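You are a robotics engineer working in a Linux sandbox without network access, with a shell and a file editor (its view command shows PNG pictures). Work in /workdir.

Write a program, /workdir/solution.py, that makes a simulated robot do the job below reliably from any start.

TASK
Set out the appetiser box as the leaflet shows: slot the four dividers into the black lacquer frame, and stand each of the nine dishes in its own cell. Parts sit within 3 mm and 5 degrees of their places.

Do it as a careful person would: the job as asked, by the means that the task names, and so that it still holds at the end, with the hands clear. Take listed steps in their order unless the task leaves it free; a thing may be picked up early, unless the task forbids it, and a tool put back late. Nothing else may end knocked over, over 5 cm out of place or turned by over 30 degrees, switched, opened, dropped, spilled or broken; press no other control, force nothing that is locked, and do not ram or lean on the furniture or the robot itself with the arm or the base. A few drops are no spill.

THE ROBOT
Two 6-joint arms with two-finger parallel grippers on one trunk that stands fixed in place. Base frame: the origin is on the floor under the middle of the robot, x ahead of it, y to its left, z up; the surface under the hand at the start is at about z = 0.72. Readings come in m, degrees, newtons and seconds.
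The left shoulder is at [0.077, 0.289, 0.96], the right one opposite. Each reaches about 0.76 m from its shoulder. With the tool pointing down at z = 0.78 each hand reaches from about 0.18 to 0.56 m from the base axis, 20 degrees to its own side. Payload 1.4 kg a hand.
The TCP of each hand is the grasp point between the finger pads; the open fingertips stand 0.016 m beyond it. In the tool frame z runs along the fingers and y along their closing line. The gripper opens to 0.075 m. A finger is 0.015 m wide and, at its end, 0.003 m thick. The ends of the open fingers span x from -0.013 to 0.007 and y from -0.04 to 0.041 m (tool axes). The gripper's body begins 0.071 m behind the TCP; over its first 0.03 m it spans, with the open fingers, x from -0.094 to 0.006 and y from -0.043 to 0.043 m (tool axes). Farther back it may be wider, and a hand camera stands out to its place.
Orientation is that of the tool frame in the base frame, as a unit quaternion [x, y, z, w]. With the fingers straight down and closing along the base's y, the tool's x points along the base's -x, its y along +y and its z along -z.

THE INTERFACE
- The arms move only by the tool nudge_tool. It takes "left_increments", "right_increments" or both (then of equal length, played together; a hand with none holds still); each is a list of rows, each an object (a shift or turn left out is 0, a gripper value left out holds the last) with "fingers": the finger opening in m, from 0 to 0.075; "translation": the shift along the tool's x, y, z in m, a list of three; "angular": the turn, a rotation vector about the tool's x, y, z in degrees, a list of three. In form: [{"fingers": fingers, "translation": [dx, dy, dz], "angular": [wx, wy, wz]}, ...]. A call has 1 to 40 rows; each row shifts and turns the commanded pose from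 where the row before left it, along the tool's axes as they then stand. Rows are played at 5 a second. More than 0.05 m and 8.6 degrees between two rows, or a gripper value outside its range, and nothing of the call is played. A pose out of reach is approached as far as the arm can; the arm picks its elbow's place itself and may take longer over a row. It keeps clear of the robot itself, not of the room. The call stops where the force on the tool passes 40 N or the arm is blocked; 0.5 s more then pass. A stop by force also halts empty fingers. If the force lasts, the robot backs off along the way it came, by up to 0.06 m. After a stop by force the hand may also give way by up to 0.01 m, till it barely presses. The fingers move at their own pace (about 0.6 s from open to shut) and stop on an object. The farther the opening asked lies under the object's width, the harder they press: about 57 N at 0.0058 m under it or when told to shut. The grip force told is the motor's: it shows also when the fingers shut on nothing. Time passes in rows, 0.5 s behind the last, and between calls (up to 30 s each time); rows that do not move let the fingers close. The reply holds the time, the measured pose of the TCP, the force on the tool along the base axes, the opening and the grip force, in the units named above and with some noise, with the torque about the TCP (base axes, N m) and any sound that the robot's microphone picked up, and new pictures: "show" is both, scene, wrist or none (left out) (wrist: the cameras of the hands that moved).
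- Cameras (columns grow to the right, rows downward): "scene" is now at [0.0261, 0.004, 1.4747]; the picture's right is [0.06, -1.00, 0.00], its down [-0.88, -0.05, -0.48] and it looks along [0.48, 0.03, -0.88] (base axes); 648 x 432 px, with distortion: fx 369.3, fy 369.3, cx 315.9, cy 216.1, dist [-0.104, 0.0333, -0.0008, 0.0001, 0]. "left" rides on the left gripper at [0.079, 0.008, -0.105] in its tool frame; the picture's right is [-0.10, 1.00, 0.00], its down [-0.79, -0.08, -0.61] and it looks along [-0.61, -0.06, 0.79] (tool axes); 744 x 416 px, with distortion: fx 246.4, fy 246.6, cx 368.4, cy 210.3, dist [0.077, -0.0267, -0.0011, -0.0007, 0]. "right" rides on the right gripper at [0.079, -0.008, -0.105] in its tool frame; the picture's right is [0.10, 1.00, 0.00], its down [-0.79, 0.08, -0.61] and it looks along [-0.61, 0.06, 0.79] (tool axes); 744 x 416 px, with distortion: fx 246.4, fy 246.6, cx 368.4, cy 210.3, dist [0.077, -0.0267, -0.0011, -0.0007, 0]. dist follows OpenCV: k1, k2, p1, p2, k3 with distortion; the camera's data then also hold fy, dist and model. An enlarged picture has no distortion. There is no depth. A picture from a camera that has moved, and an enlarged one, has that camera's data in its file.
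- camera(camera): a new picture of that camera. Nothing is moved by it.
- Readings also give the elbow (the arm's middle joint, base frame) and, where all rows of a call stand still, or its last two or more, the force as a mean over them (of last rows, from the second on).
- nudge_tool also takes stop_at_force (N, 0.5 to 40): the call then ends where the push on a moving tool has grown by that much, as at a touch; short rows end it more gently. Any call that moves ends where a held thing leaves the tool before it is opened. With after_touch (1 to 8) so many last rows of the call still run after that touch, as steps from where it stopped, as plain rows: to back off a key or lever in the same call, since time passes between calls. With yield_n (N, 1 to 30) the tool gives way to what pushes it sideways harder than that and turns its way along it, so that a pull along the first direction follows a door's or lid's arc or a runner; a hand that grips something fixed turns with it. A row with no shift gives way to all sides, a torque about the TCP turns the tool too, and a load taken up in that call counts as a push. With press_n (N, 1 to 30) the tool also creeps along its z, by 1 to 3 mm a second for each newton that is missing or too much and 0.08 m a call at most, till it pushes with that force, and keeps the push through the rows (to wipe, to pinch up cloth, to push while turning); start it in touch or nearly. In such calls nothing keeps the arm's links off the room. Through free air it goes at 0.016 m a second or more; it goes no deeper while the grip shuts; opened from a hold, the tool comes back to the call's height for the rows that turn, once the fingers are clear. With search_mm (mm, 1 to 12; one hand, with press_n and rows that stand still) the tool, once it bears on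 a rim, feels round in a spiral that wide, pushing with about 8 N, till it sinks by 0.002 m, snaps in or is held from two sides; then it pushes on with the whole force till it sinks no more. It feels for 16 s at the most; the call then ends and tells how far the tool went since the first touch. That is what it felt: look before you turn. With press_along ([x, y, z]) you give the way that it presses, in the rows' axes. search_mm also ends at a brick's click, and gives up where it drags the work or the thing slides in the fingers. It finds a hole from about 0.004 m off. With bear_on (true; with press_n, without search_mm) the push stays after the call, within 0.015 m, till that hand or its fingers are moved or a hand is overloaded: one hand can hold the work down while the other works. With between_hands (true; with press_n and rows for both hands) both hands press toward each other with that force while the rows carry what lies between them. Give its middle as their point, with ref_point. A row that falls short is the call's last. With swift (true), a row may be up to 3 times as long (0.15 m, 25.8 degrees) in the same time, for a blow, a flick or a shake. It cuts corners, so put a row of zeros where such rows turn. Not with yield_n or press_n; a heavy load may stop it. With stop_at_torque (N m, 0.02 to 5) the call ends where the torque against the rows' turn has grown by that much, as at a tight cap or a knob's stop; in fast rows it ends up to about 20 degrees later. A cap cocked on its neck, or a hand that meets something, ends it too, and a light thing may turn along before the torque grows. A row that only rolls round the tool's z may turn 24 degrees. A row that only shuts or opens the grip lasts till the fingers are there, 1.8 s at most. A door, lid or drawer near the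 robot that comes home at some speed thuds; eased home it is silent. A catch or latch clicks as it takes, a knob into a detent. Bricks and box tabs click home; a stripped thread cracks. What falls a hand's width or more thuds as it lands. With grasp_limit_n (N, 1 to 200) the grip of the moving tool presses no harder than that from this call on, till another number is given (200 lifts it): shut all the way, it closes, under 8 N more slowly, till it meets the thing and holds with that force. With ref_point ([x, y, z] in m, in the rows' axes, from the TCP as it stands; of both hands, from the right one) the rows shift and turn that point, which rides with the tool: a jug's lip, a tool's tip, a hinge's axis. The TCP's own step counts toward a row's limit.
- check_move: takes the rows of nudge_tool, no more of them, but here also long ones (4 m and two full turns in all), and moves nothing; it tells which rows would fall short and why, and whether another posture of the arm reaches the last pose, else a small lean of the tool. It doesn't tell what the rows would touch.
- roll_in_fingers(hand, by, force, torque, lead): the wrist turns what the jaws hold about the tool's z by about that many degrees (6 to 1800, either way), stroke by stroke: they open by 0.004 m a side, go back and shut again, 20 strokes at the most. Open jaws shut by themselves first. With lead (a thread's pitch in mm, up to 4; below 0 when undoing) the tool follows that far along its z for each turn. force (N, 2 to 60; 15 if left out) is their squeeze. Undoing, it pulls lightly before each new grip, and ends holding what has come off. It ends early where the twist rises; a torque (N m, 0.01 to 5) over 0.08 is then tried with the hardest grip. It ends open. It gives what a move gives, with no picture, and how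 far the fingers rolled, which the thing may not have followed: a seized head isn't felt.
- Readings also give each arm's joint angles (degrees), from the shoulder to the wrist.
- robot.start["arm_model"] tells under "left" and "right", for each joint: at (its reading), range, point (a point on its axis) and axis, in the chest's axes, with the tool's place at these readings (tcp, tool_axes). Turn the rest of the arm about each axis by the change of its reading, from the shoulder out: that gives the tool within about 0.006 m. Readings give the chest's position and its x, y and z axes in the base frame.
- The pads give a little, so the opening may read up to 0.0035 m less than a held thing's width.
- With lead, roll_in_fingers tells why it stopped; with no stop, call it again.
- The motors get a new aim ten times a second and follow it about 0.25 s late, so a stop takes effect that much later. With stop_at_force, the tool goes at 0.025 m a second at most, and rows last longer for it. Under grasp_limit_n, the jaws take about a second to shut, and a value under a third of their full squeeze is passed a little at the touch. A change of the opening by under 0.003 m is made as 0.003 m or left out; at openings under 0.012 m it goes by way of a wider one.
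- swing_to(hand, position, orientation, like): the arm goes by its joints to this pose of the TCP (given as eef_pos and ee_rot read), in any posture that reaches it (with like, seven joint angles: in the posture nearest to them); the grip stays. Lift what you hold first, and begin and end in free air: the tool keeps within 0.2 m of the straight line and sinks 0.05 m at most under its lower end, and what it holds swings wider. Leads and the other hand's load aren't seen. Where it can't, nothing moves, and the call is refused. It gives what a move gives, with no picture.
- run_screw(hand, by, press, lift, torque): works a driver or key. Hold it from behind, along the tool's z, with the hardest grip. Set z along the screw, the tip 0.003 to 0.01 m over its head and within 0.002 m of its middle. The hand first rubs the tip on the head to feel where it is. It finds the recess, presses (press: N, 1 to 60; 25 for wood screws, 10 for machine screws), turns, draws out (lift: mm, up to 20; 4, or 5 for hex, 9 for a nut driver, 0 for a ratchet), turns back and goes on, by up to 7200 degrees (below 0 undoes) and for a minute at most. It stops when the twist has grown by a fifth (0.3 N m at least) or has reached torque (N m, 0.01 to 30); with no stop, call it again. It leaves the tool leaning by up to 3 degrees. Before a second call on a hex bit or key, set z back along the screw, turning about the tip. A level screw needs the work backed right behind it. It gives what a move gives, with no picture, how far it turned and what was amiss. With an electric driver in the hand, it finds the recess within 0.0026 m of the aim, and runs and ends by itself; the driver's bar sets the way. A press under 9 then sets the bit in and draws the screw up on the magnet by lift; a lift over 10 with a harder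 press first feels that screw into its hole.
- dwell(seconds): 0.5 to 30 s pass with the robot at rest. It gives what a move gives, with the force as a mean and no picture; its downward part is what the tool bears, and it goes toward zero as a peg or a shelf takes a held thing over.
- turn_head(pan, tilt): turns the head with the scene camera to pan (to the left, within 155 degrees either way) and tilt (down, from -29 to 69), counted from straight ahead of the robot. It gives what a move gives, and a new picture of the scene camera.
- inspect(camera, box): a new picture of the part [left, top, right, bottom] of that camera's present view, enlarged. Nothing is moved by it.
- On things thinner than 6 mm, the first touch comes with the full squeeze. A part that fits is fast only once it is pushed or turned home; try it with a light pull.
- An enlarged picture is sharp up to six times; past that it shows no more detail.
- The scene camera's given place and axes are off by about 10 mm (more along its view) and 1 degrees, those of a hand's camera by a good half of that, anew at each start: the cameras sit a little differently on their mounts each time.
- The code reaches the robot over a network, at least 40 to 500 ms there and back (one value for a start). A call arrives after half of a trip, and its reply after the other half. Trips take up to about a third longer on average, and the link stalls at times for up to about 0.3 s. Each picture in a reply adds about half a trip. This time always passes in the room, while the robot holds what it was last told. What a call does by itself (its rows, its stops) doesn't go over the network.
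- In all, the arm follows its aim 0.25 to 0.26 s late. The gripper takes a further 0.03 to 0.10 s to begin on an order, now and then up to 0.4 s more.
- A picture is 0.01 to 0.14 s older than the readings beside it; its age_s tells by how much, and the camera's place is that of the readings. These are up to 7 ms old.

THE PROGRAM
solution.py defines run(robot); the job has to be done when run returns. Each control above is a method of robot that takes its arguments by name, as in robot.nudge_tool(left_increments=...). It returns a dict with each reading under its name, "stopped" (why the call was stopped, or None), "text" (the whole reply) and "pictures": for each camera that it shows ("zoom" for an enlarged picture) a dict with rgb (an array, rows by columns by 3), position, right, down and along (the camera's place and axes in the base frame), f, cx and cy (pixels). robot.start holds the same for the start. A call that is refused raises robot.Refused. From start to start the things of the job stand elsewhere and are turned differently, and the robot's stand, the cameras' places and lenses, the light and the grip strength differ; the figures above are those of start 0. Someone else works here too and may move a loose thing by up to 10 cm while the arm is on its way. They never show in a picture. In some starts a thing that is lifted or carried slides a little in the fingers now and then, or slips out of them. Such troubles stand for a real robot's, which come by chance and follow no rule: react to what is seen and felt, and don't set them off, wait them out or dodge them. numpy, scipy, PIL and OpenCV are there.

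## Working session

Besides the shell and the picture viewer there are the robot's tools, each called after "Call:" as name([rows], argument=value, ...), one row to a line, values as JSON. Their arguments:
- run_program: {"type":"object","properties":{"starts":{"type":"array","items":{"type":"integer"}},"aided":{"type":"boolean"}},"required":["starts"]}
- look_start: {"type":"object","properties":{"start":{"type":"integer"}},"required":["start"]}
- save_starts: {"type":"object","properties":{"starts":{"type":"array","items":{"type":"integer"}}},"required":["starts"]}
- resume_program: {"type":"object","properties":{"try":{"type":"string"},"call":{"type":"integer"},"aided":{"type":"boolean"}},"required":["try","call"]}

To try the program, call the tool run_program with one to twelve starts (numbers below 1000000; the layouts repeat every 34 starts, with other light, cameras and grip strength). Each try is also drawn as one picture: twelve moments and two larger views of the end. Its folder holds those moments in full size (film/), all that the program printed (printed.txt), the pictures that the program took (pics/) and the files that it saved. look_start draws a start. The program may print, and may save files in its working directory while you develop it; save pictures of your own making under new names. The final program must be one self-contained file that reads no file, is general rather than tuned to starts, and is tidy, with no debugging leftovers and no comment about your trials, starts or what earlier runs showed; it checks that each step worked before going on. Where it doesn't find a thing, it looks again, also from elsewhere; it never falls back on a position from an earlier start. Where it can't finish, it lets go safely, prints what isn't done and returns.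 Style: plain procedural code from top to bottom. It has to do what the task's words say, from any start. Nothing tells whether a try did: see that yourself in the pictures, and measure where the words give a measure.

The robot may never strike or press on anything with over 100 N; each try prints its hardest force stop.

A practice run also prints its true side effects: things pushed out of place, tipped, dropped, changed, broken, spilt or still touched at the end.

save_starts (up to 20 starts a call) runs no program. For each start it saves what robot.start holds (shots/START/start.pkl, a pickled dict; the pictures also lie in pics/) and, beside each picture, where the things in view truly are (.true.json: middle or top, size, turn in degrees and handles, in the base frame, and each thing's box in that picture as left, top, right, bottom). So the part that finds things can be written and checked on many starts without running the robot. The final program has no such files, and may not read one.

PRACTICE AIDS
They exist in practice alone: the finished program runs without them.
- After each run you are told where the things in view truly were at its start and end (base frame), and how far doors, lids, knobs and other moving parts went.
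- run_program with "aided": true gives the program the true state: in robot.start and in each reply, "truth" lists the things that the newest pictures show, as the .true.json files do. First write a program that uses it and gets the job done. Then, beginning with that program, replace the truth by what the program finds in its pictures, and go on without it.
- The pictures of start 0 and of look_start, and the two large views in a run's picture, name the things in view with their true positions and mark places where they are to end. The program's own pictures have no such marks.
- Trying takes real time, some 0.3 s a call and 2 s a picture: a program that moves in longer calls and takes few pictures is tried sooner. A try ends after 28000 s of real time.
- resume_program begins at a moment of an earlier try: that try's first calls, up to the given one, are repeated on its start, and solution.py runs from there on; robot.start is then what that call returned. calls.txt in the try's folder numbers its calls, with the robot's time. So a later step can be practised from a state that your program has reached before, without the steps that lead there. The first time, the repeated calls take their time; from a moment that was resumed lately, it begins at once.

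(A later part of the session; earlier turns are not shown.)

```bash
cd /workdir && cat dev/p5_bars.py dev/p6_survey.py
```

```text
# ---------------------------------------------------------------- the dividers

# Each slot is a colour, the turn of the divider in the frame and how far to its left the groove lies.
SLOTS = [("red", -90, GROOVE), ("red", -90, -GROOVE), ("pale", 0, -GROOVE), ("pale", 0, GROOVE)]
BAR_TINT = {"red": (-1.0, 0.7, 0.3), "pale": (-0.2, -0.4, -0.4)}
RACK_FOOT, RACK_SLOT = 0.004, 0.004
WALL = FRAME_TOP - FRAME_FLOOR
BAR_GRIP = tool_pose([0.052, 0.0, 0.025], tilt=6)
TOE_BOX = {"left": (230, 0, 478, 139), "right": (258, 0, 506, 139)}
BAR_SLIDE = np.array([0.008, 0.0001, 0.004, 0.001, 0.07, 0.001])


def bar_outline(eye, colour, foot=0.0):
    """A divider's origin is the middle of the lower edge of the end under the camera, its toe."""
    return box_outline([0, -BAR_THICK / 2, foot], [2 * BAR_HALF, BAR_THICK / 2, BAR_HEIGHT], eye, 0.002, BAR_TINT[colour])


def bar_top(eye, colour):
    edges = bar_outline(eye, colour)
    return edges[(edges[:, 2] > BAR_HEIGHT - 1e-4) & (np.abs(edges[:, 3]) > 0.9)]


def see_racked_bar(bot, hand, colour):
    views = [look(bot, hand), look(bot, hand, TOE_BOX[hand])]
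    calibrate_fingers(bot, views[0])
    if not see(bot, views, lambda state: on_table(state[TARGET], RACK_FOOT),
               lambda eye: bar_outline(eye, colour, RACK_SLOT), (60, 0.5)):
        raise Trouble(f"the {colour} divider is not where it was")


def see_held_bar(bot, hand, views, colour, whole=True):
    """Once its ends are down between the walls, only the divider's upper edge tells where it is."""
    reading, outline = read_pose(bot.reply, hand), bar_outline if whole else bar_top
    return see(bot, views, lambda state: true_tool(state, hand, reading) @ in_hand(bot, state),
               lambda eye: outline(eye, colour), (25 if whole else 15, 0.4), (HELD, BAR_SLIDE * [whole, 1, 1, 1, 1, 1]), (60, 20))


def holds_bar(bot):
    return bot.bar_hand is not None and 0.0015 < opening(bot, bot.bar_hand) < 0.008


def check_bar_held(bot):
    if not holds_bar(bot):
        raise Trouble("the divider is not in the fingers")


def close_on_bar(bot, hand, bar):
    seen = inv(bar) @ tool_now(bot, hand)
    bot.grasp = inv(tool_pose([seen[0, 3], 0.0, seen[2, 3]], tilt=tool_angles(seen)[1]))
    assume(bot, HELD, 0.0, [0.001, 0.0003, 0.001, 0.005, 0.007, 0.004])
    bot.bar_hand = hand
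    grip(bot, hand, 0.0, grasp_limit_n=200)
    check_bar_held(bot)


def take_bar(bot, hand, colour, middle):
    assume(bot, TARGET, np.r_[apply(on_table(middle), [-BAR_HALF, 0, 0])[:2], middle[2]], [0.007, 0.006, 0.025])
    travel(bot, hand, shifted(on_table(bot.state[TARGET], RACK_FOOT) @ BAR_GRIP, 0.07 * UP), 0.04)
    for height in (0.03, 0.0):
        move(bot, hand, shifted(on_table(bot.state[TARGET], RACK_FOOT) @ BAR_GRIP, height * UP), step=0.01)
        see_racked_bar(bot, hand, colour)
    bar = bot.bar_from = on_table(bot.state[TARGET], RACK_FOOT)
    close_on_bar(bot, hand, bar)
    carry(bot, hand, shifted(bar, 0.012 * UP), shifted(bar, 0.065 * UP), step=0.01)
    check_bar_held(bot)


def seat_pose(state, slot):
    _, turn, offset = slot
    return on_table(state[FRAME]) @ pose(rotation=turned(turn)) @ pose([-BAR_HALF, offset, FRAME_FLOOR])


def steer_bar(bot, hand, seat, *places, step=0.01):
    """A place is the toe's x, y and z from its seat, and the divider's yaw, tilt and roll."""
    carry(bot, hand, *[seat @ pose(p[:3], turned(*p[3:])) for p in places], step=step)
    check_bar_held(bot)


def watch_frame(bot, hand):
    """Puts the idle hand where its camera sees the frame from the side."""
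    yaw = -65 * SIDE[hand]
    centre = on_table(bot.state[FRAME], 0.225)[:3, 3]
    travel(bot, hand, tool_pose(centre - 0.235 * turned(yaw)[:, 0], yaw, 33), 0.075)


def side_view(bot, hand):
    view = look_at(bot, hand, frame_corners(bot))
    if not see_frame(bot, [view]):
        raise Trouble("the frame is not where it was")
    return view


def measure_bar(bot, hand, slot, in_air=False):
    """The place of the held divider, from both hands' cameras."""
    own = [look(bot, hand, TOE_BOX[hand]), look(bot, hand)]
    see_frame(bot, own[::-1])
    side = side_view(bot, OTHER[hand])
    bot.cov[HELD, HELD] += np.diag(np.square(BAR_SLIDE * [in_air, 1, 1, 1, 1, 1])) / 100
    seen = [see_held_bar(bot, hand, views, slot[0], in_air) for views in ([side], own)]
    if not any(seen):
        raise Trouble("the held divider can't be made out")
    T = inv(seat_pose(bot.state, slot)) @ held_now(bot, hand)
    place = np.r_[T[:3, 3], tool_angles(T @ pose(rotation=FINGERS_DOWN))]
    note('   bar', mm(place), 'held', mm(np.r_[bot.state[HELD][:3], np.degrees(bot.state[HELD][3:])]), [int(x) for x in seen + [in_air]], bot.reply[hand + '_ft_force'])
    return place


def feel_in(bot, hand, seat, start, end, swing, rock=0.0):
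    """Eases the divider from one place to another, swinging to and fro and rocked so that its low corner leads."""
    phase = np.linspace(0, 4 * np.pi, 38)
    places = np.linspace(start, end, len(phase)) + np.outer(np.sin(phase), swing)
    places[:-1, 5] -= rock * np.cos(phase[:-1])
    steer_bar(bot, hand, seat, *places)


def rack_bar(bot, hand):
    """Stands the held divider back where it was taken from and lets go."""
    travel(bot, hand, shifted(bot.bar_from, 0.03 * UP) @ inv(in_hand(bot, bot.state)))
    feel_in(bot, hand, bot.bar_from, [0, 0, 0.008, 0, 2, 0], [0, 0, -0.003, 0, 0, 0], [0, 0.003, 0, 0, 0, 0])
    grip(bot, hand, 0.024)
    bot.bar_hand = None
    rise(bot, hand)


def let_go_of_bar(bot, hand, slot, home):
    """Opens the fingers and tells whether the divider sits. If not, it is gripped anew as it lies."""
    def lying(state):
        return seat_pose(state, slot) @ twist(state[HELD])

    held = inv(seat_pose(bot.state, slot)) @ held_now(bot, hand)
    grip(bot, hand, 0.02)
    side = side_view(bot, OTHER[hand])
    assume(bot, HELD, 0.0 if home else [0, 0, held[2, 3] / 2, 0, -0.075, 0], [0.0005, 0.0003, 0.008, 0.01, 0.05, 0.001 if home else 0.01])
    seen = see(bot, [side], lying, lambda eye: bar_top(eye, slot[0]), (30, 0.5), None, (40, 15))
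    ends = apply(twist(bot.state[HELD]), [[0, 0, 0], [2 * BAR_HALF, 0, 0]])[:, 2]
    note('   home', seen, (1000 * ends).round(1), bot.reply[hand + '_ft_force'])
    if seen and ends.max() < 0.0055:
        return True
    move(bot, hand, lying(bot.state) @ BAR_GRIP, step=0.005)
    close_on_bar(bot, hand, lying(bot.state))
    return False


def insert_bar(bot, hand, slot):
    """The toe sideways into its groove, the other end down into its own, then home; tells whether it sits."""
    def seat(trim=0.0):
        return seat_pose(bot.state, slot) @ pose([0, trim, 0])

    depth, trim = WALL - 0.009, 0.0
    steer_bar(bot, hand, seat(), [0.01, 0, depth + 0.05, 0, 10, 0], [0.01, 0, depth + 0.02, 0, 10, 0], step=0.03)
    measure_bar(bot, hand, slot, True)
    for size in (0.003, 0.0045, 0.006, 0.0075):
        steer_bar(bot, hand, seat(trim), [0.01, 0, depth, 0, 10, 0], step=0.004)
        feel_in(bot, hand, seat(trim), [0.004, 0, depth, 0, 10, 0], [-0.003, 0, depth, 0, 10, 0], [0, size, 0, 0, 0, 0])
        place = measure_bar(bot, hand, slot)
        if place[0] < 0.0028:
            break
        trim -= 0.5 * np.clip(place[1], -0.005, 0.005)
    else:
        return False
    steer_bar(bot, hand, seat(trim), [-0.004, 0, depth, 0, 7, 0], [-0.004, 0, depth, 0, 4, 0], step=0.002)
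    for size, tilt, push in ((1.2, 3.0, 0.005), (1.7, 1.5, 0.007), (2.2, 1.5, 0.009)):
        feel_in(bot, hand, seat(trim), [-push, 0, depth, 0, tilt, 0], [-push, 0, depth, 0, -0.5, 0], [0, 0, 0, size, 0, 0], 4)
        place = measure_bar(bot, hand, slot)
        if place[2] + 2 * BAR_HALF * max(0, np.sin(np.radians(place[4]))) < WALL - 0.004:
            break
    else:
        return let_go_of_bar(bot, hand, slot, False)
    for _ in range(2):
        feel_in(bot, hand, seat(), [0, 0, 0.012, 0, 0, 0], [0, 0, -0.003, 0, -0.5, 0], [0.003, 0, 0, 0, 0, 0])
        if let_go_of_bar(bot, hand, slot, True):
            return True
    return False


def set_bar(bot, slot):
    """One hand, as a rule the left on the rack's side, sets a divider while the other one watches."""
    colour, turn, offset = slot
    hand = bot.bar_hand or "left"
    if hand == "right" and turn:
        slot = colour, -turn, -offset
    watch_frame(bot, OTHER[hand])
    side_view(bot, OTHER[hand])
    if bot.bar_hand is None:
        if not bot.bars[colour]:
            raise Trouble(f"no {colour} divider is to be seen in the rack")
        take_bar(bot, hand, colour, min(bot.bars[colour], key=lambda middle: middle[1]))
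    for _ in range(4):
        if insert_bar(bot, hand, slot):
            bot.seated.append(slot)
            bot.bar_hand = None
            return
        carry(bot, hand, shifted(held_now(bot, hand), 0.035 * UP), step=0.005)
    raise Trouble(f"the {colour} divider won't go into its grooves")


# ---------------------------------------------------------------- finding things on the table

CELL = 0.002
GRID = np.stack(np.meshgrid(np.arange(0.10, 0.90, CELL), np.arange(-0.68, 0.68, CELL), indexing="ij"), -1)
SHADE_RED_YELLOW = np.array([[1 / 3, 1 / 3, 1 / 3], [1, -1, 0], [0.5, 0.5, -1]])
DISH_COLOURS = {  # lightness, redness and yellowness of the food, then of the bowl; in the leaflet's order
    "edamame": (-0.58, -0.47, 0.43, -0.23, -0.10, -0.10),
    "tofu": (0.22, -0.08, -0.12, -0.90, -0.20, -0.55),
    "pumpkin": (-0.72, 0.36, 1.18, -1.15, -0.22, 0.33),
    "black bean": (-1.33, 0.06, -0.07, -0.77, 0.13, 0.71),
    "radish": (0.18, -0.04, -0.12, -0.83, 0.41, 0.21),
    "roe": (-0.81, 0.86, 0.90, -1.38, 0.51, 0.40),
    "omelette": (-0.39, 0.14, 0.88, -1.18, 0.31, 0.47),
    "cucumber": (-0.12, -0.19, 0.17, -0.63, 0.19, 0.01),
    "plum": (-0.76, 0.73, 0.11, -0.85, -0.50, -0.38)}
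BAR_ON_CORK = {"red": [(0, 4, -2)], "pale": [(5, 0, 0), (0, -6, -3)]}  # mixes of those in which a divider stands out


def top_view(bot, view, height):
    """The picture laid onto a level plane over the table, in log colours less the table's own."""
    points = apply(inv(true_camera(bot, bot.state, view)), np.dstack([GRID, np.full(GRID.shape[:2], TABLE + height)]))
    pixels = project(view, points)
    valid = is_clear(view, pixels) & (norm(points[..., :2], axis=2) < 1.75 * points[..., 2])
    colours = sample(np.log(view.rgb.astype(np.float32) + 10), pixels)
    middle = valid & (np.abs(GRID - [0.55, 0]) < [0.24, 0.56]).all(2)
    bright = colours[middle] if middle.any() else colours[0]
    bright = bright[bright.sum(1) >= np.percentile(bright.sum(1), 35)]
    return (colours - np.median(bright, 0)) * valid[..., None], valid


def peaks(score, least, apart):
    """Grid indices of the local maxima, best first."""
    size = 2 * int(apart / CELL) + 1
    found = np.argwhere((score > least) & (score == cv2.dilate(score, np.ones((size, size)))))
    return tuple(found[np.argsort(-score[tuple(found.T)])].T)


def ring_mean(image, inner, outer):
    reach = int(outer / CELL) + 1
    radius = CELL * np.hypot(*np.mgrid[-reach:reach + 1, -reach:reach + 1])
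    ring = np.float32((radius >= inner) & (radius <= outer))
    return cv2.filter2D(np.float32(image), -1, ring / ring.sum())


def strip_means(image, turn, length, width, offsets):
    """For each place, the means over turned strips that lie at offsets (along, across) from it."""
    axes, reach = turned(turn)[:2, :2], int(length / 2 / CELL) + 3
    local = CELL * np.moveaxis(np.mgrid[-reach:reach + 1, -reach:reach + 1], 0, -1) @ axes
    strip = np.clip(([length / 2, width / 2] - np.abs(local)) / CELL + 0.5, 0, 1).prod(2)
    mean = cv2.filter2D(np.float32(image), -1, strip / strip.sum())
    return [cv2.warpAffine(mean, np.c_[np.eye(2), -(axes @ offset)[::-1] / CELL], mean.shape[::-1]) for offset in offsets]


def roundness(colours):
    """For each place, how well the colour edges around it follow a dish's rim: 1 at best, 0 by chance."""
    gx, gy = (cv2.Sobel(colours, -1, *order, scale=1 / 8) for order in ((0, 1), (1, 0)))
    energy = (gx * gx + gy * gy).sum(2) + 0.06**2
    x, y = CELL * np.mgrid[-15:16, -15:16]
    ring = np.exp(-0.5 * ((np.hypot(x, y) - 0.0235) / 0.0025) ** 2 + 2j * np.arctan2(y, x))
    ring /= np.abs(ring).sum()
    return (cv2.filter2D((gx * gx - gy * gy).sum(2) / energy, -1, ring.real)
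            + cv2.filter2D(2 * (gx * gy).sum(2) / energy, -1, ring.imag))


def colour_distance(seen, colours):
    """In standard deviations, allowing for shade, for contrast and for how much of the bowl shows."""
    colours = np.array(colours)
    ways = np.array([0.3 * np.array([1, 0, 0, 1, 0, 0]), 0.12 * colours, 0.2 * colours * [0, 0, 0, 0, 1, 1]])
    cov = ways.T @ ways + np.diag(np.square([0.10, 0.04, 0.06, 0.14, 0.05, 0.07]))
    return np.sqrt((((seen - colours) @ inv(cov)) * (seen - colours)).sum(1))


def find_dishes(bot, view, foot=0.0):
    """The dishes that the picture shows: for each name, where it stands and how sure that is."""
    colours, valid = top_view(bot, view, foot + DISH_RIM)
    round_ = roundness(colours) * (ring_mean(valid, 0, 0.028) > 0.8)
    spots = peaks(round_, 0.3, 0.024)
    seen = np.hstack([ring_mean(colours, *ring)[spots] @ SHADE_RED_YELLOW.T for ring in ((0, 0.014), (0.019, 0.025))])
    sure = np.array([12 * round_[spots] - colour_distance(seen, c) for c in DISH_COLOURS.values()])
    names = list(DISH_COLOURS)
    return {names[i]: (GRID[spots][j], sure[i, j])
            for i, j in zip(*linear_sum_assignment(-np.maximum(sure, 0))) if sure[i, j] > 1.0}


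def find_frame(bot, view):
    """The x, y and turn of the dark square, or None."""
    colours, valid = top_view(bot, view, FRAME_TOP / 2)
    dark = np.clip(-colours.mean(2) - 0.5, 0, 1) + 0.5 * ~valid
    turns, scores = np.arange(-45, 45, 3), []
    for turn in turns:
        sides = []
        for wall in (turn, turn + 90):
            a, b, c, d = strip_means(dark, wall, 0.21, 0.014, [(0, -0.138), (0, -0.104), (0, 0.104), (0, 0.138)])
            sides += [b - a, c - d]
        scores.append(np.mean(sides, 0) + np.min(sides, 0))
    turn, *spot = np.unravel_index(np.argmax(scores), np.shape(scores))
    return np.r_[GRID[tuple(spot)], np.radians(turns[turn])] if np.max(scores) > 0.7 else None


def find_bars(bot, view, colour):
    """The x, y and turn of the middle of each divider of that colour that stands in the cork rack."""
    colours = top_view(bot, view, BAR_HEIGHT)[0] @ SHADE_RED_YELLOW.T
    turns, scores = np.arange(-12, 13, 2), []
    for turn in turns:
        strips = [strip_means(colours @ mix, turn, 0.02, 0.004, [(0, 0), (0, 0.012), (0, -0.012)]) for mix in BAR_ON_CORK[colour]]
        ridge = np.clip(np.min([line - np.maximum(left, right) for line, left, right in strips], 0), 0, 1)
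        whole, = strip_means(ridge, turn, 2 * BAR_HALF, 0.002, [(0, 0)])
        ahead, behind = strip_means(ridge, turn, 0.03, 0.002, [(BAR_HALF + 0.02, 0), (-BAR_HALF - 0.02, 0)])
        scores.append(whole - 0.25 * (ahead + behind))
    score, turn, bars = np.max(scores, 0), turns[np.argmax(scores, 0)], []
    score *= gaps(flat(GRID.reshape(-1, 2)), frame_prism(bot.state[FRAME])).reshape(score.shape) > 0
    for spot in zip(*peaks(score, 0.7, 0.02)):
        if all(np.abs((GRID[spot] - bar[:2]) @ turned(turn[spot])[:2, :2] / [0.22, 0.04]).max() > 1 for bar in bars):
            bars.append(np.r_[GRID[spot], np.radians(turn[spot])])
    return bars


def find_table_edge(bot, view, nearest):
    """How far ahead the table begins: the first long edge on this side of the nearest thing on it."""
    colours = top_view(bot, view, 0.0)[0][:, np.abs(GRID[0, :, 1]) < 0.4]
    contrast = np.median(norm(colours[8:] - colours[:-8], axis=2), axis=1)
    edges = GRID[:-8, 0, 0][(contrast > 0.6) & (GRID[:-8, 0, 0] < nearest)]
    return edges.max() if len(edges) else nearest


def find_bare_table(bot, view):
    """Spots where a dish would stand on bare table."""
    colours, valid = top_view(bot, view, 0.0)
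    bare = valid & (np.abs(cv2.blur(colours, (3, 3)) @ SHADE_RED_YELLOW.T) < [0.7, 0.15, 0.2]).all(2)
    bare = (ring_mean(bare, 0, 0.045) > 0.99) & (GRID[..., 0] > bot.table_edge + 0.06)
    return GRID[::10, ::10][bare[::10, ::10]]
```

```bash
cd /workdir && cat dev/p7_plan.py dev/p8_dishes.py
```

```text
# ---------------------------------------------------------------- keeping clear

CAMERA_BODY = np.array([[x, y, z] for x, z in ((0.098, -0.118), (0.088, -0.101), (0.072, -0.098), (0.04, -0.1))
                        for y in (-0.015, 0.015)])
GRIPPER_BODY = np.array([[x, y, -0.071] for x in np.linspace(-0.094, 0.014, 5) for y in (-0.043, 0, 0.043)])


def prism(place, half=(0, 0), radius=0.0, top=0.0):
    """A thing on the table: a rectangle, grown by a radius, up to a height."""
    return SimpleNamespace(pose=on_table(np.r_[place, 0][:3]), half=np.array(half), radius=radius, top=top)


def dish_prism(spot):
    return prism(spot, radius=DISH_RADIUS, top=FRAME_FLOOR + DISH_TOP)


def frame_prism(place):
    return prism(place, (FRAME_HALF, FRAME_HALF), top=FRAME_TOP)


def rack_prisms(bot):
    return ([prism(place, (0.125, 0.026), top=0.008) for place in bot.rack]
            + [prism(place, (BAR_HALF, BAR_THICK / 2), top=0.028) for places in bot.bars.values() for place in places])


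def gaps(points, thing):
    """How far points of the room are from a thing; below 0 inside it."""
    local = (points - thing.pose[:3, 3]) @ thing.pose[:3, :3]
    beyond = np.abs(local[:, :2]) - thing.half
    beside = norm(np.maximum(beyond, 0), axis=1) + np.minimum(beyond.max(1), 0) - thing.radius
    above = local[:, 2] - thing.top
    return np.where((beside > 0) & (above > 0), np.hypot(beside, above), np.maximum(beside, above))


def clearance(T, width, things):
    """The least gap between the open hand and the table or the things on it."""
    fingers = [finger_corners(width, side) for side in (-1, 1)]
    points = apply(T, np.vstack([CAMERA_BODY, GRIPPER_BODY, *fingers, *[(f[:2] + f[[5, 2]]) / 2 for f in fingers]]))
    return min([points[:, 2].min() - TABLE] + [gaps(points, thing).min() for thing in things])


def flat(spots):
    return np.c_[spots, np.full(len(spots), TABLE)]


def foot_height(bot, spot):
    return FRAME_FLOOR * (gaps(flat([spot]), frame_prism(bot.state[FRAME]))[0] < 0)


# ---------------------------------------------------------------- bringing the frame within reach

WORK_AREA = np.array([[0.355, -0.045, -0.2], [0.435, 0.025, 0.2]])  # least and most x, y and turn
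FRAME_EDGE = np.vstack([edge([FRAME_HALF, -FRAME_HALF - 0.006, 0], [FRAME_HALF, FRAME_HALF + 0.006, 0], 20)[:, :3]
                        @ turned(90 * quarter).T for quarter in range(4)])


def within_reach(place):
    return bool(((WORK_AREA[0] < place) & (place < WORK_AREA[1])).all())


def swept(way):
    return np.vstack([apply(on_table(place), FRAME_EDGE) for place in way])


def in_the_way(way, thing, margin):
    """Whether the frame ends too near a thing, or comes too near it and nearer than it began."""
    first, least, last = (gaps(points, thing).min() for points in way)
    return last < margin or least < min(margin, first - 0.002)


def plan_drag(bot):
    """The frame's places on its way to the work area, and the dishes that must make room."""
    start, options = bot.state[FRAME], []
    for x in (0.37, 0.385, 0.4, 0.415):
        for y in (-0.03, -0.01, 0.01):
            for corner in ((0.5, 0.5, 0.5), (0.2, 0.8, 0.3), (0, 1, 0), (0, 1, 1), (0.8, 0.2, 0.5)):
                goal = np.array([x, y, 0.0])
                way = np.vstack([np.linspace(start, start + corner * (goal - start), 9)[:-1],
                                 np.linspace(start + corner * (goal - start), goal, 9)])
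                points = swept(way[:1]), swept(way), swept(way[-1:])
                blocking = [name for name, spot in bot.dishes.items() if in_the_way(points, dish_prism(spot), 0.018)]
                faults = sum(in_the_way(points, thing, 0.012) for thing in rack_prisms(bot))
                overhang = max(0.0, bot.table_edge + 0.01 - points[1][:, 0].min())
                length = norm(np.diff(way[:, :2], axis=0), axis=1).sum()
                options.append((10 * faults + 300 * overhang + len(blocking) + 4 * length + 8 * (x + y), way, blocking))
    return min(options, key=lambda option: option[0])[1:]


def plan_wall_grip(bot, way):
    """The hand and the pinch on a wall that take the frame farthest along its way, and how far."""
    things = [dish_prism(spot) for spot in bot.dishes.values()] + rack_prisms(bot)
    pull, options = heading(way[-1] - way[0]), []
    for hand, quarter, along, yaw, tilt in product(SIDE, range(4), (-0.07, 0, 0.07), (0, 180), (0, 12, 24, 36)):
        wall = pose(rotation=turned(90 * quarter)) @ tool_pose([along, FRAME_HALF - 0.0045, FRAME_TOP], yaw, tilt)
        poses = [on_table(place) @ wall for place in way]
        if leeway(hand, shifted(poses[0], 0.08 * UP)) < 8 or clearance(poses[0], 0.036, things) < 0.006:
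            continue
        count = next((i for i, T in enumerate(poses) if leeway(hand, T) < 10), len(way))
        lever = abs((poses[0][:2, 3] - way[0][:2]) @ turned(pull)[:2, 1])
        options.append((count - 10 * lever - 10 * abs(along) - tilt / 30, count, hand, wall))
    _, count, hand, wall = max(options, key=lambda option: option[0], default=(0, 0, None, None))
    if count < 3:
        raise Trouble("no wall of the frame can be gripped")
    return hand, wall, count


def drag_frame(bot, way):
    hand, wall, count = plan_wall_grip(bot, way)
    note('   drag', hand, count, wall[:3, 3], tool_angles(wall).round(), way[0], way[8], way[-1])
    travel(bot, hand, shifted(on_table(way[0]) @ wall, 0.08 * UP), 0.036)
    for height in (0.03, 0.0):
        if not see_frame(bot, [look(bot, hand)]) or norm(bot.state[FRAME][:2] - way[0][:2]) > 0.02:
            raise Trouble("the frame is not where it was")
        move(bot, hand, shifted(on_table(bot.state[FRAME]) @ wall, height * UP), step=0.01)
    if not 0.005 < grip(bot, hand, 0.0, grasp_limit_n=200) < 0.012:
        raise Trouble("the fingers did not close on the frame's wall")
    move(bot, hand, *[on_table(place) @ wall for place in way[1:count]], step=0.01)
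    end = on_table(way[count - 1]) @ wall
    note('   lag', mm((end - tool_now(bot, hand))[:3, 3]), bot.reply[hand + '_ft_force'])
    further = shifted(end, 0.6 * (end - tool_now(bot, hand))[:3, 3] * [1, 1, 0])
    if leeway(hand, further) > 10:
        move(bot, hand, further, step=0.003)
    frame = tool_now(bot, hand) @ inv(wall)
    assume(bot, FRAME, np.r_[frame[:2, 3], np.radians(heading(frame[:, 0]))], [0.006, 0.006, 0.06])
    grip(bot, hand, 0.026)
    move(bot, hand, shifted(tool_now(bot, hand), 0.08 * UP), step=0.015)
    see_frame(bot, [look(bot, hand)])
    note('   dragged', bot.state[FRAME])


# ---------------------------------------------------------------- the dishes

PITCH = 2 * GROOVE
CELLS = {name: PITCH * np.array([1 - i // 3, 1 - i % 3]) for i, name in enumerate(DISH_COLOURS)}
DISH_GRIP_HEIGHT, DISH_SQUEEZE, DISH_CARRY = 0.040, 28, 0.07
DISH_TILTS = (-20, -10, 0, 5, 10, 15, 20, 25, 30, 35, 40, 45, 50, 55, 60, 63)
DISH_SLIDE = (0.003, 0.0005, 0.003, 0.01, 0.06, 0.001)


def rim_outline(eye):
    angle = np.linspace(0, 2 * np.pi, 60, endpoint=False)
    out = np.c_[np.cos(angle), np.sin(angle), 0 * angle]
    return np.vstack([np.hstack([radius * out + DISH_RIM * UP, way * np.cross(UP, out), 0 * out])
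                      for radius, way in ((DISH_RADIUS, 1), (DISH_INNER, -1))])


def cell_spot(bot, name):
    return apply(on_table(bot.state[FRAME]), np.r_[CELLS[name], 0])[:2]


def see_dish(bot, camera, place, slack=None):
    close = look_at(bot, camera, apply(place(bot.state), box_corners([-0.032, -0.032, 0.03], [0.032, 0.032, 0.045])))
    return see(bot, [close], place, rim_outline, (30, 0.33 if camera == "scene" else 0.5), slack, (60, 30, 14))


def see_standing_dish(bot, camera, foot):
    return see_dish(bot, camera, lambda state: on_table(state[TARGET], foot))


def see_held_dish(bot, hand):
    reading = read_pose(bot.reply, hand)
    return see_dish(bot, hand, lambda state: true_tool(state, hand, reading) @ in_hand(bot, state), (HELD, DISH_SLIDE))


def viewpoints(hand, spot):
    """Poses from which the hand's camera sees a spot of the table well."""
    out = spot - ARM_BASE[hand]
    tilt = np.clip((norm(out) - 0.44) * 190, 0, 30)
    over = ARM_BASE[hand] + min(norm(out), 0.605) * out / norm(out)
    poses = [tool_pose(np.r_[over - 0.02 * turned(heading(out) + swing)[:2, 0], TABLE + height], heading(out) + swing, tilt)
             for swing, height in ((0, 0.13), (-40, 0.13), (40, 0.13), (0, 0.18), (-90, 0.13), (90, 0.13))]
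    return [T for T in poses if leeway(hand, T) > 0]


def examine(bot, hand, name):
    """Brings the hand's camera over a dish and measures where it and its neighbours stand now."""
    spot = bot.dishes[name]
    foot = foot_height(bot, spot)
    for T in islice((T for T in viewpoints(hand, spot) if can_reach(bot, hand, T)), 3):
        travel(bot, hand, T, 0.075)
        seen = find_dishes(bot, look(bot, hand), foot)
        if name in seen and norm(seen[name][0] - spot) < 0.04:
            bot.dishes.update({other: at for other, (at, sure) in seen.items() if sure > 3 and norm(at - spot) < 0.2})
            assume(bot, TARGET, np.r_[seen[name][0], 0], [0.003, 0.003, 0.001])
            if see_standing_dish(bot, hand, foot):
                bot.dishes[name] = bot.state[TARGET][:2].copy()
                return
    raise Trouble(f"the {name} dish is not where it was")


def dish_grip(spot, foot, yaw, tilt):
    """At a steep tilt the fingers take the dish nearer their ends, which gains reach."""
    short = np.clip((tilt - 40) * 0.0005, 0, 0.011)
    return on_table(np.r_[spot, np.radians(yaw)], foot) @ tool_pose([-short, 0, DISH_GRIP_HEIGHT], tilt=tilt)


def dish_grips(hand, spot, foot, tilt, things):
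    """The worth and yaw of each grip at this tilt that has room, best first."""
    options = []
    for swing in range(-90, 91, 10):
        yaw = heading(spot - ARM_BASE[hand]) + swing
        T = dish_grip(spot, foot, yaw, tilt)
        room = min(leeway(hand, T), leeway(hand, shifted(T, DISH_CARRY * UP)))
        gap = clearance(T, 0.062 if foot else 0.07, things) if room > (2 if tilt > 55 else 8) else 0
        if gap > 0.004:
            options.append((min(room, 20) / 20 + min(gap, 0.012) / 0.004 - (swing / 70) ** 2, yaw))
    return sorted(options, reverse=True)


def plan_carry(bot, hand, name, spots, tilts):
    """The first of the spots that the dish can be taken to, with the tilt and both yaws for it."""
    start = bot.dishes[name]
    others = [dish_prism(at) for other, at in bot.dishes.items() if other != name] + rack_prisms(bot)

    def grips_at(spot, tilt):
        foot = foot_height(bot, spot)
        frame = prism(bot.state[FRAME], (FRAME_HALF, FRAME_HALF), top=FRAME_TOP - 0.012 * (foot > 0))
        return dish_grips(hand, spot, foot, tilt, others + [frame])

    def reachable(spot, tilt, grips):
        while grips and not can_get_to(bot, hand, dish_grip(spot, foot_height(bot, spot), grips[0][1], tilt)):
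            grips.pop(0)
        return bool(grips)

    picks = {tilt: grips_at(start, tilt) for tilt in tilts}
    for spot in spots:
        puts = {tilt: grips_at(spot, tilt) for tilt in tilts if picks[tilt]}
        worth = {tilt: picks[tilt][0][0] + puts[tilt][0][0] - abs(tilt) / 15 for tilt in puts if puts[tilt]}
        for tilt in sorted(worth, key=worth.get, reverse=True):
            if reachable(start, tilt, picks[tilt]) and reachable(spot, tilt, puts[tilt]):
                return SimpleNamespace(spot=spot, tilt=tilt, take_yaw=picks[tilt][0][1], put_yaw=puts[tilt][0][1])
    return None


def take_dish(bot, hand, name, yaw, tilt):
    foot = foot_height(bot, bot.dishes[name])
    width = 0.063 if foot else 0.07
    over = max(0.028, 0.0015 * tilt - 0.01)

    def goal(height):
        return dish_grip(bot.state[TARGET][:2], foot + height, yaw, tilt)

    move(bot, hand, goal(max(over, 0.06)), goal(over), fingers=width)
    if not see_standing_dish(bot, hand, foot):
        raise Trouble(f"the {name} dish has gone from under the hand")
    move(bot, hand, goal(0.02), goal(0.0), step=0.008)
    if tilt <= 30 and not see_standing_dish(bot, hand, foot):
        raise Trouble(f"the {name} dish is not between the fingers")
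    close_on_dish(bot, hand, foot)


def close_on_dish(bot, hand, foot):
    yaw, tilt, _ = tool_angles(tool_now(bot, hand))
    seen = inv(on_table(np.r_[bot.state[TARGET][:2], np.radians(yaw)], foot)) @ tool_now(bot, hand)
    note('   close', mm(np.r_[seen[:3, 3], tool_angles(seen)]))
    seen[1, 3] = 0.0
    bot.grasp = inv(seen)
    assume(bot, HELD, 0.0, [0.001, 0.0005, 0.001, 0.01, 0.01, 0.001])
    grip(bot, hand, 0.0, grasp_limit_n=DISH_SQUEEZE)
    if not holds_dish(bot, hand):
        raise Trouble("the fingers did not close on a dish")


def holds_dish(bot, hand):
    return abs(opening(bot, hand) - 2 * DISH_RADIUS) < 0.005


def carry_dish(bot, hand, *goals, step=0.02):
    carry(bot, hand, *goals, step=step)
    if not holds_dish(bot, hand):
        raise Trouble("the dish has slipped from the fingers")


def bring_dish(bot, hand, stand):
    """Lifts the held dish, over its neighbours unless it is nearly there, to 2.5 cm above where it is to stand."""
    start = held_now(bot, hand)
    carry_dish(bot, hand, shifted(start, 0.01 * UP), step=0.005)
    far = norm((stand - start)[:2, 3]) > 0.015
    over = [shifted(T, (TABLE + DISH_CARRY - T[2, 3]) * UP) for T in (start, stand) if far]
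    carry_dish(bot, hand, *over, shifted(stand, 0.025 * UP))


def stand_dish(bot, hand, name, stand):
    """Eases the held dish down the last millimetres and lets go."""
    carry_dish(bot, hand, shifted(stand, 0.004 * UP), shifted(stand, -0.003 * UP), step=0.003)
    bot.dishes[name] = held_now(bot, hand)[:2, 3]
    grip(bot, hand, 0.063 if foot_height(bot, stand[:2, 3]) else 0.07)


def put_in_cell(bot, hand, name, yaw, aim):
    """Steers the held dish by eye to the middle of its cell, plus aim, and stands it there, anew while it is off."""
    def stand(height=0.0):
        return on_table(np.r_[cell_spot(bot, name) + aim + trim, np.radians(yaw)], FRAME_FLOOR + height)

    def miss(held):
        if not see_frame(bot, [look(bot, hand)], held_now(bot, hand) if held else None):
            raise Trouble("the frame is not where it was")
        if held:
            bot.cov[HELD, HELD] += np.diag(np.square(DISH_SLIDE)) / 50
            see_held_dish(bot, hand)
            note('   miss', mm(np.r_[held_now(bot, hand)[:2, 3] - cell_spot(bot, name) - aim, held_now(bot, hand)[2, 3] - TABLE - FRAME_FLOOR]), 'held', mm(np.r_[bot.state[HELD][:3], np.degrees(bot.state[HELD][3:])]))
            return held_now(bot, hand)[:2, 3] - cell_spot(bot, name) - aim
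        assume(bot, TARGET, np.r_[bot.dishes[name], 0], [0.003, 0.003, 0.001])
        if not see_standing_dish(bot, hand, FRAME_FLOOR):
            raise Trouble(f"the {name} dish does not stand in its cell")
        note('   stood', mm(np.r_[(bot.state[TARGET][:2] - cell_spot(bot, name)) @ on_table(bot.state[FRAME])[:2, :2], 0]), true_miss(bot, name))
        return bot.state[TARGET][:2] - cell_spot(bot, name) - aim

    trim = np.zeros(2)
    bring_dish(bot, hand, stand())
    miss(True)
    carry_dish(bot, hand, stand(0.004), step=0.008)
    trim -= 0.6 * np.clip(miss(True), -0.006, 0.006)
    for enough in (0.0013, 0.0014, 0.0016, 0.0018, np.inf):
        stand_dish(bot, hand, name, stand())
        error = miss(False)
        if norm(error) < enough:
            break
        trim -= 0.6 * np.clip(error, -0.006, 0.006)
        close_on_dish(bot, hand, FRAME_FLOOR)
        carry_dish(bot, hand, stand(0.007), step=0.004)
    rise(bot, hand)


def put_on_spot(bot, hand, name, yaw, spot):
    stand = on_table(np.r_[spot, np.radians(yaw)], foot_height(bot, spot))
    bring_dish(bot, hand, stand)
    stand_dish(bot, hand, name, stand)
    rise(bot, hand)


def move_dish(bot, hand, name, plan, aim=None):
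    """Carries out a plan, into the cell if an aim is given. After a setback the dish goes back where it stood."""
    take_dish(bot, hand, name, plan.take_yaw, plan.tilt)
    origin = bot.dishes.pop(name)
    try:
        if aim is None:
            put_on_spot(bot, hand, name, plan.put_yaw, plan.spot)
        else:
            put_in_cell(bot, hand, name, plan.put_yaw, aim)
    except Trouble:
        if holds_dish(bot, hand):
            put_on_spot(bot, hand, name, plan.take_yaw, origin)
        raise


def parking_spots(bot, hand, name, keep_clear):
    """Bare spots in easy reach, away from other things and from the points to keep clear; nearest first."""
    spots = bot.bare
    others = [dish_prism(at) for other, at in bot.dishes.items() if other != name]
    for thing in others + rack_prisms(bot) + [frame_prism(bot.state[FRAME])]:
        spots = spots[gaps(flat(spots), thing) > DISH_RADIUS + 0.03]
    spots = spots[norm(spots[:, None] - keep_clear[:, :2], axis=2).min(1, initial=1.0) > DISH_RADIUS + 0.035]
    reach = norm(spots - ARM_BASE[hand], axis=1)
    cost = norm(spots - bot.dishes[name], axis=1) + 3 * np.maximum(np.abs(reach - 0.4) - 0.08, 0)
    return [spots[i] for i in np.argsort(cost) if 0.26 < reach[i] < 0.54]


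def put_aside(bot, name, keep_clear, hand=None):
    """Moves a dish to a free spot; where its neighbours leave no room for the hand, one of them goes first."""
    spot = bot.dishes[name]
    if hand is None:
        hand = min(SIDE, key=lambda hand: norm(spot - ARM_BASE[hand]))
        examine(bot, hand, name)
    plan = plan_carry(bot, hand, name, parking_spots(bot, hand, name, keep_clear), DISH_TILTS)
    note('   aside', name, hand, plan)
    if plan is None:
        lane = np.linspace(spot, spot + 0.17 * (ARM_BASE[hand] - spot) / norm(ARM_BASE[hand] - spot), 9)
        loose = {other: norm(lane - at, axis=1).min() for other, at in bot.dishes.items()
                 if other != name and not foot_height(bot, at)}
        if min(loose.values(), default=1.0) > 0.09:
            raise Trouble(f"the {name} dish is out of reach")
        name = min(loose, key=loose.get)
        examine(bot, hand, name)
        plan = plan_carry(bot, hand, name, parking_spots(bot, hand, name, np.vstack([keep_clear, flat(lane)])), DISH_TILTS)
        note('   aside first', name, hand, plan)
        if plan is None:
            raise Trouble(f"there is no room to grip the {name} dish")
    move_dish(bot, hand, name, plan)


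def set_dish(bot, name, aim):
    """Takes a dish to its cell or, if the hand can't do that in one go, nearer to it."""
    spot, cell = bot.dishes[name], cell_spot(bot, name)
    for other, at in bot.dishes.items():
        if other != name and norm(at - cell) < GROOVE:
            return put_aside(bot, other, flat([spot]))
    hand = min(SIDE, key=lambda hand: max(norm(cell - ARM_BASE[hand]), norm(spot - ARM_BASE[hand])))
    examine(bot, hand, name)
    plan = plan_carry(bot, hand, name, [cell], [tilt for tilt in DISH_TILTS if tilt <= 30])
    note('   set', name, hand, plan)
    if plan is None:
        put_aside(bot, name, flat([spot]), hand)
    else:
        move_dish(bot, hand, name, plan, aim)
```

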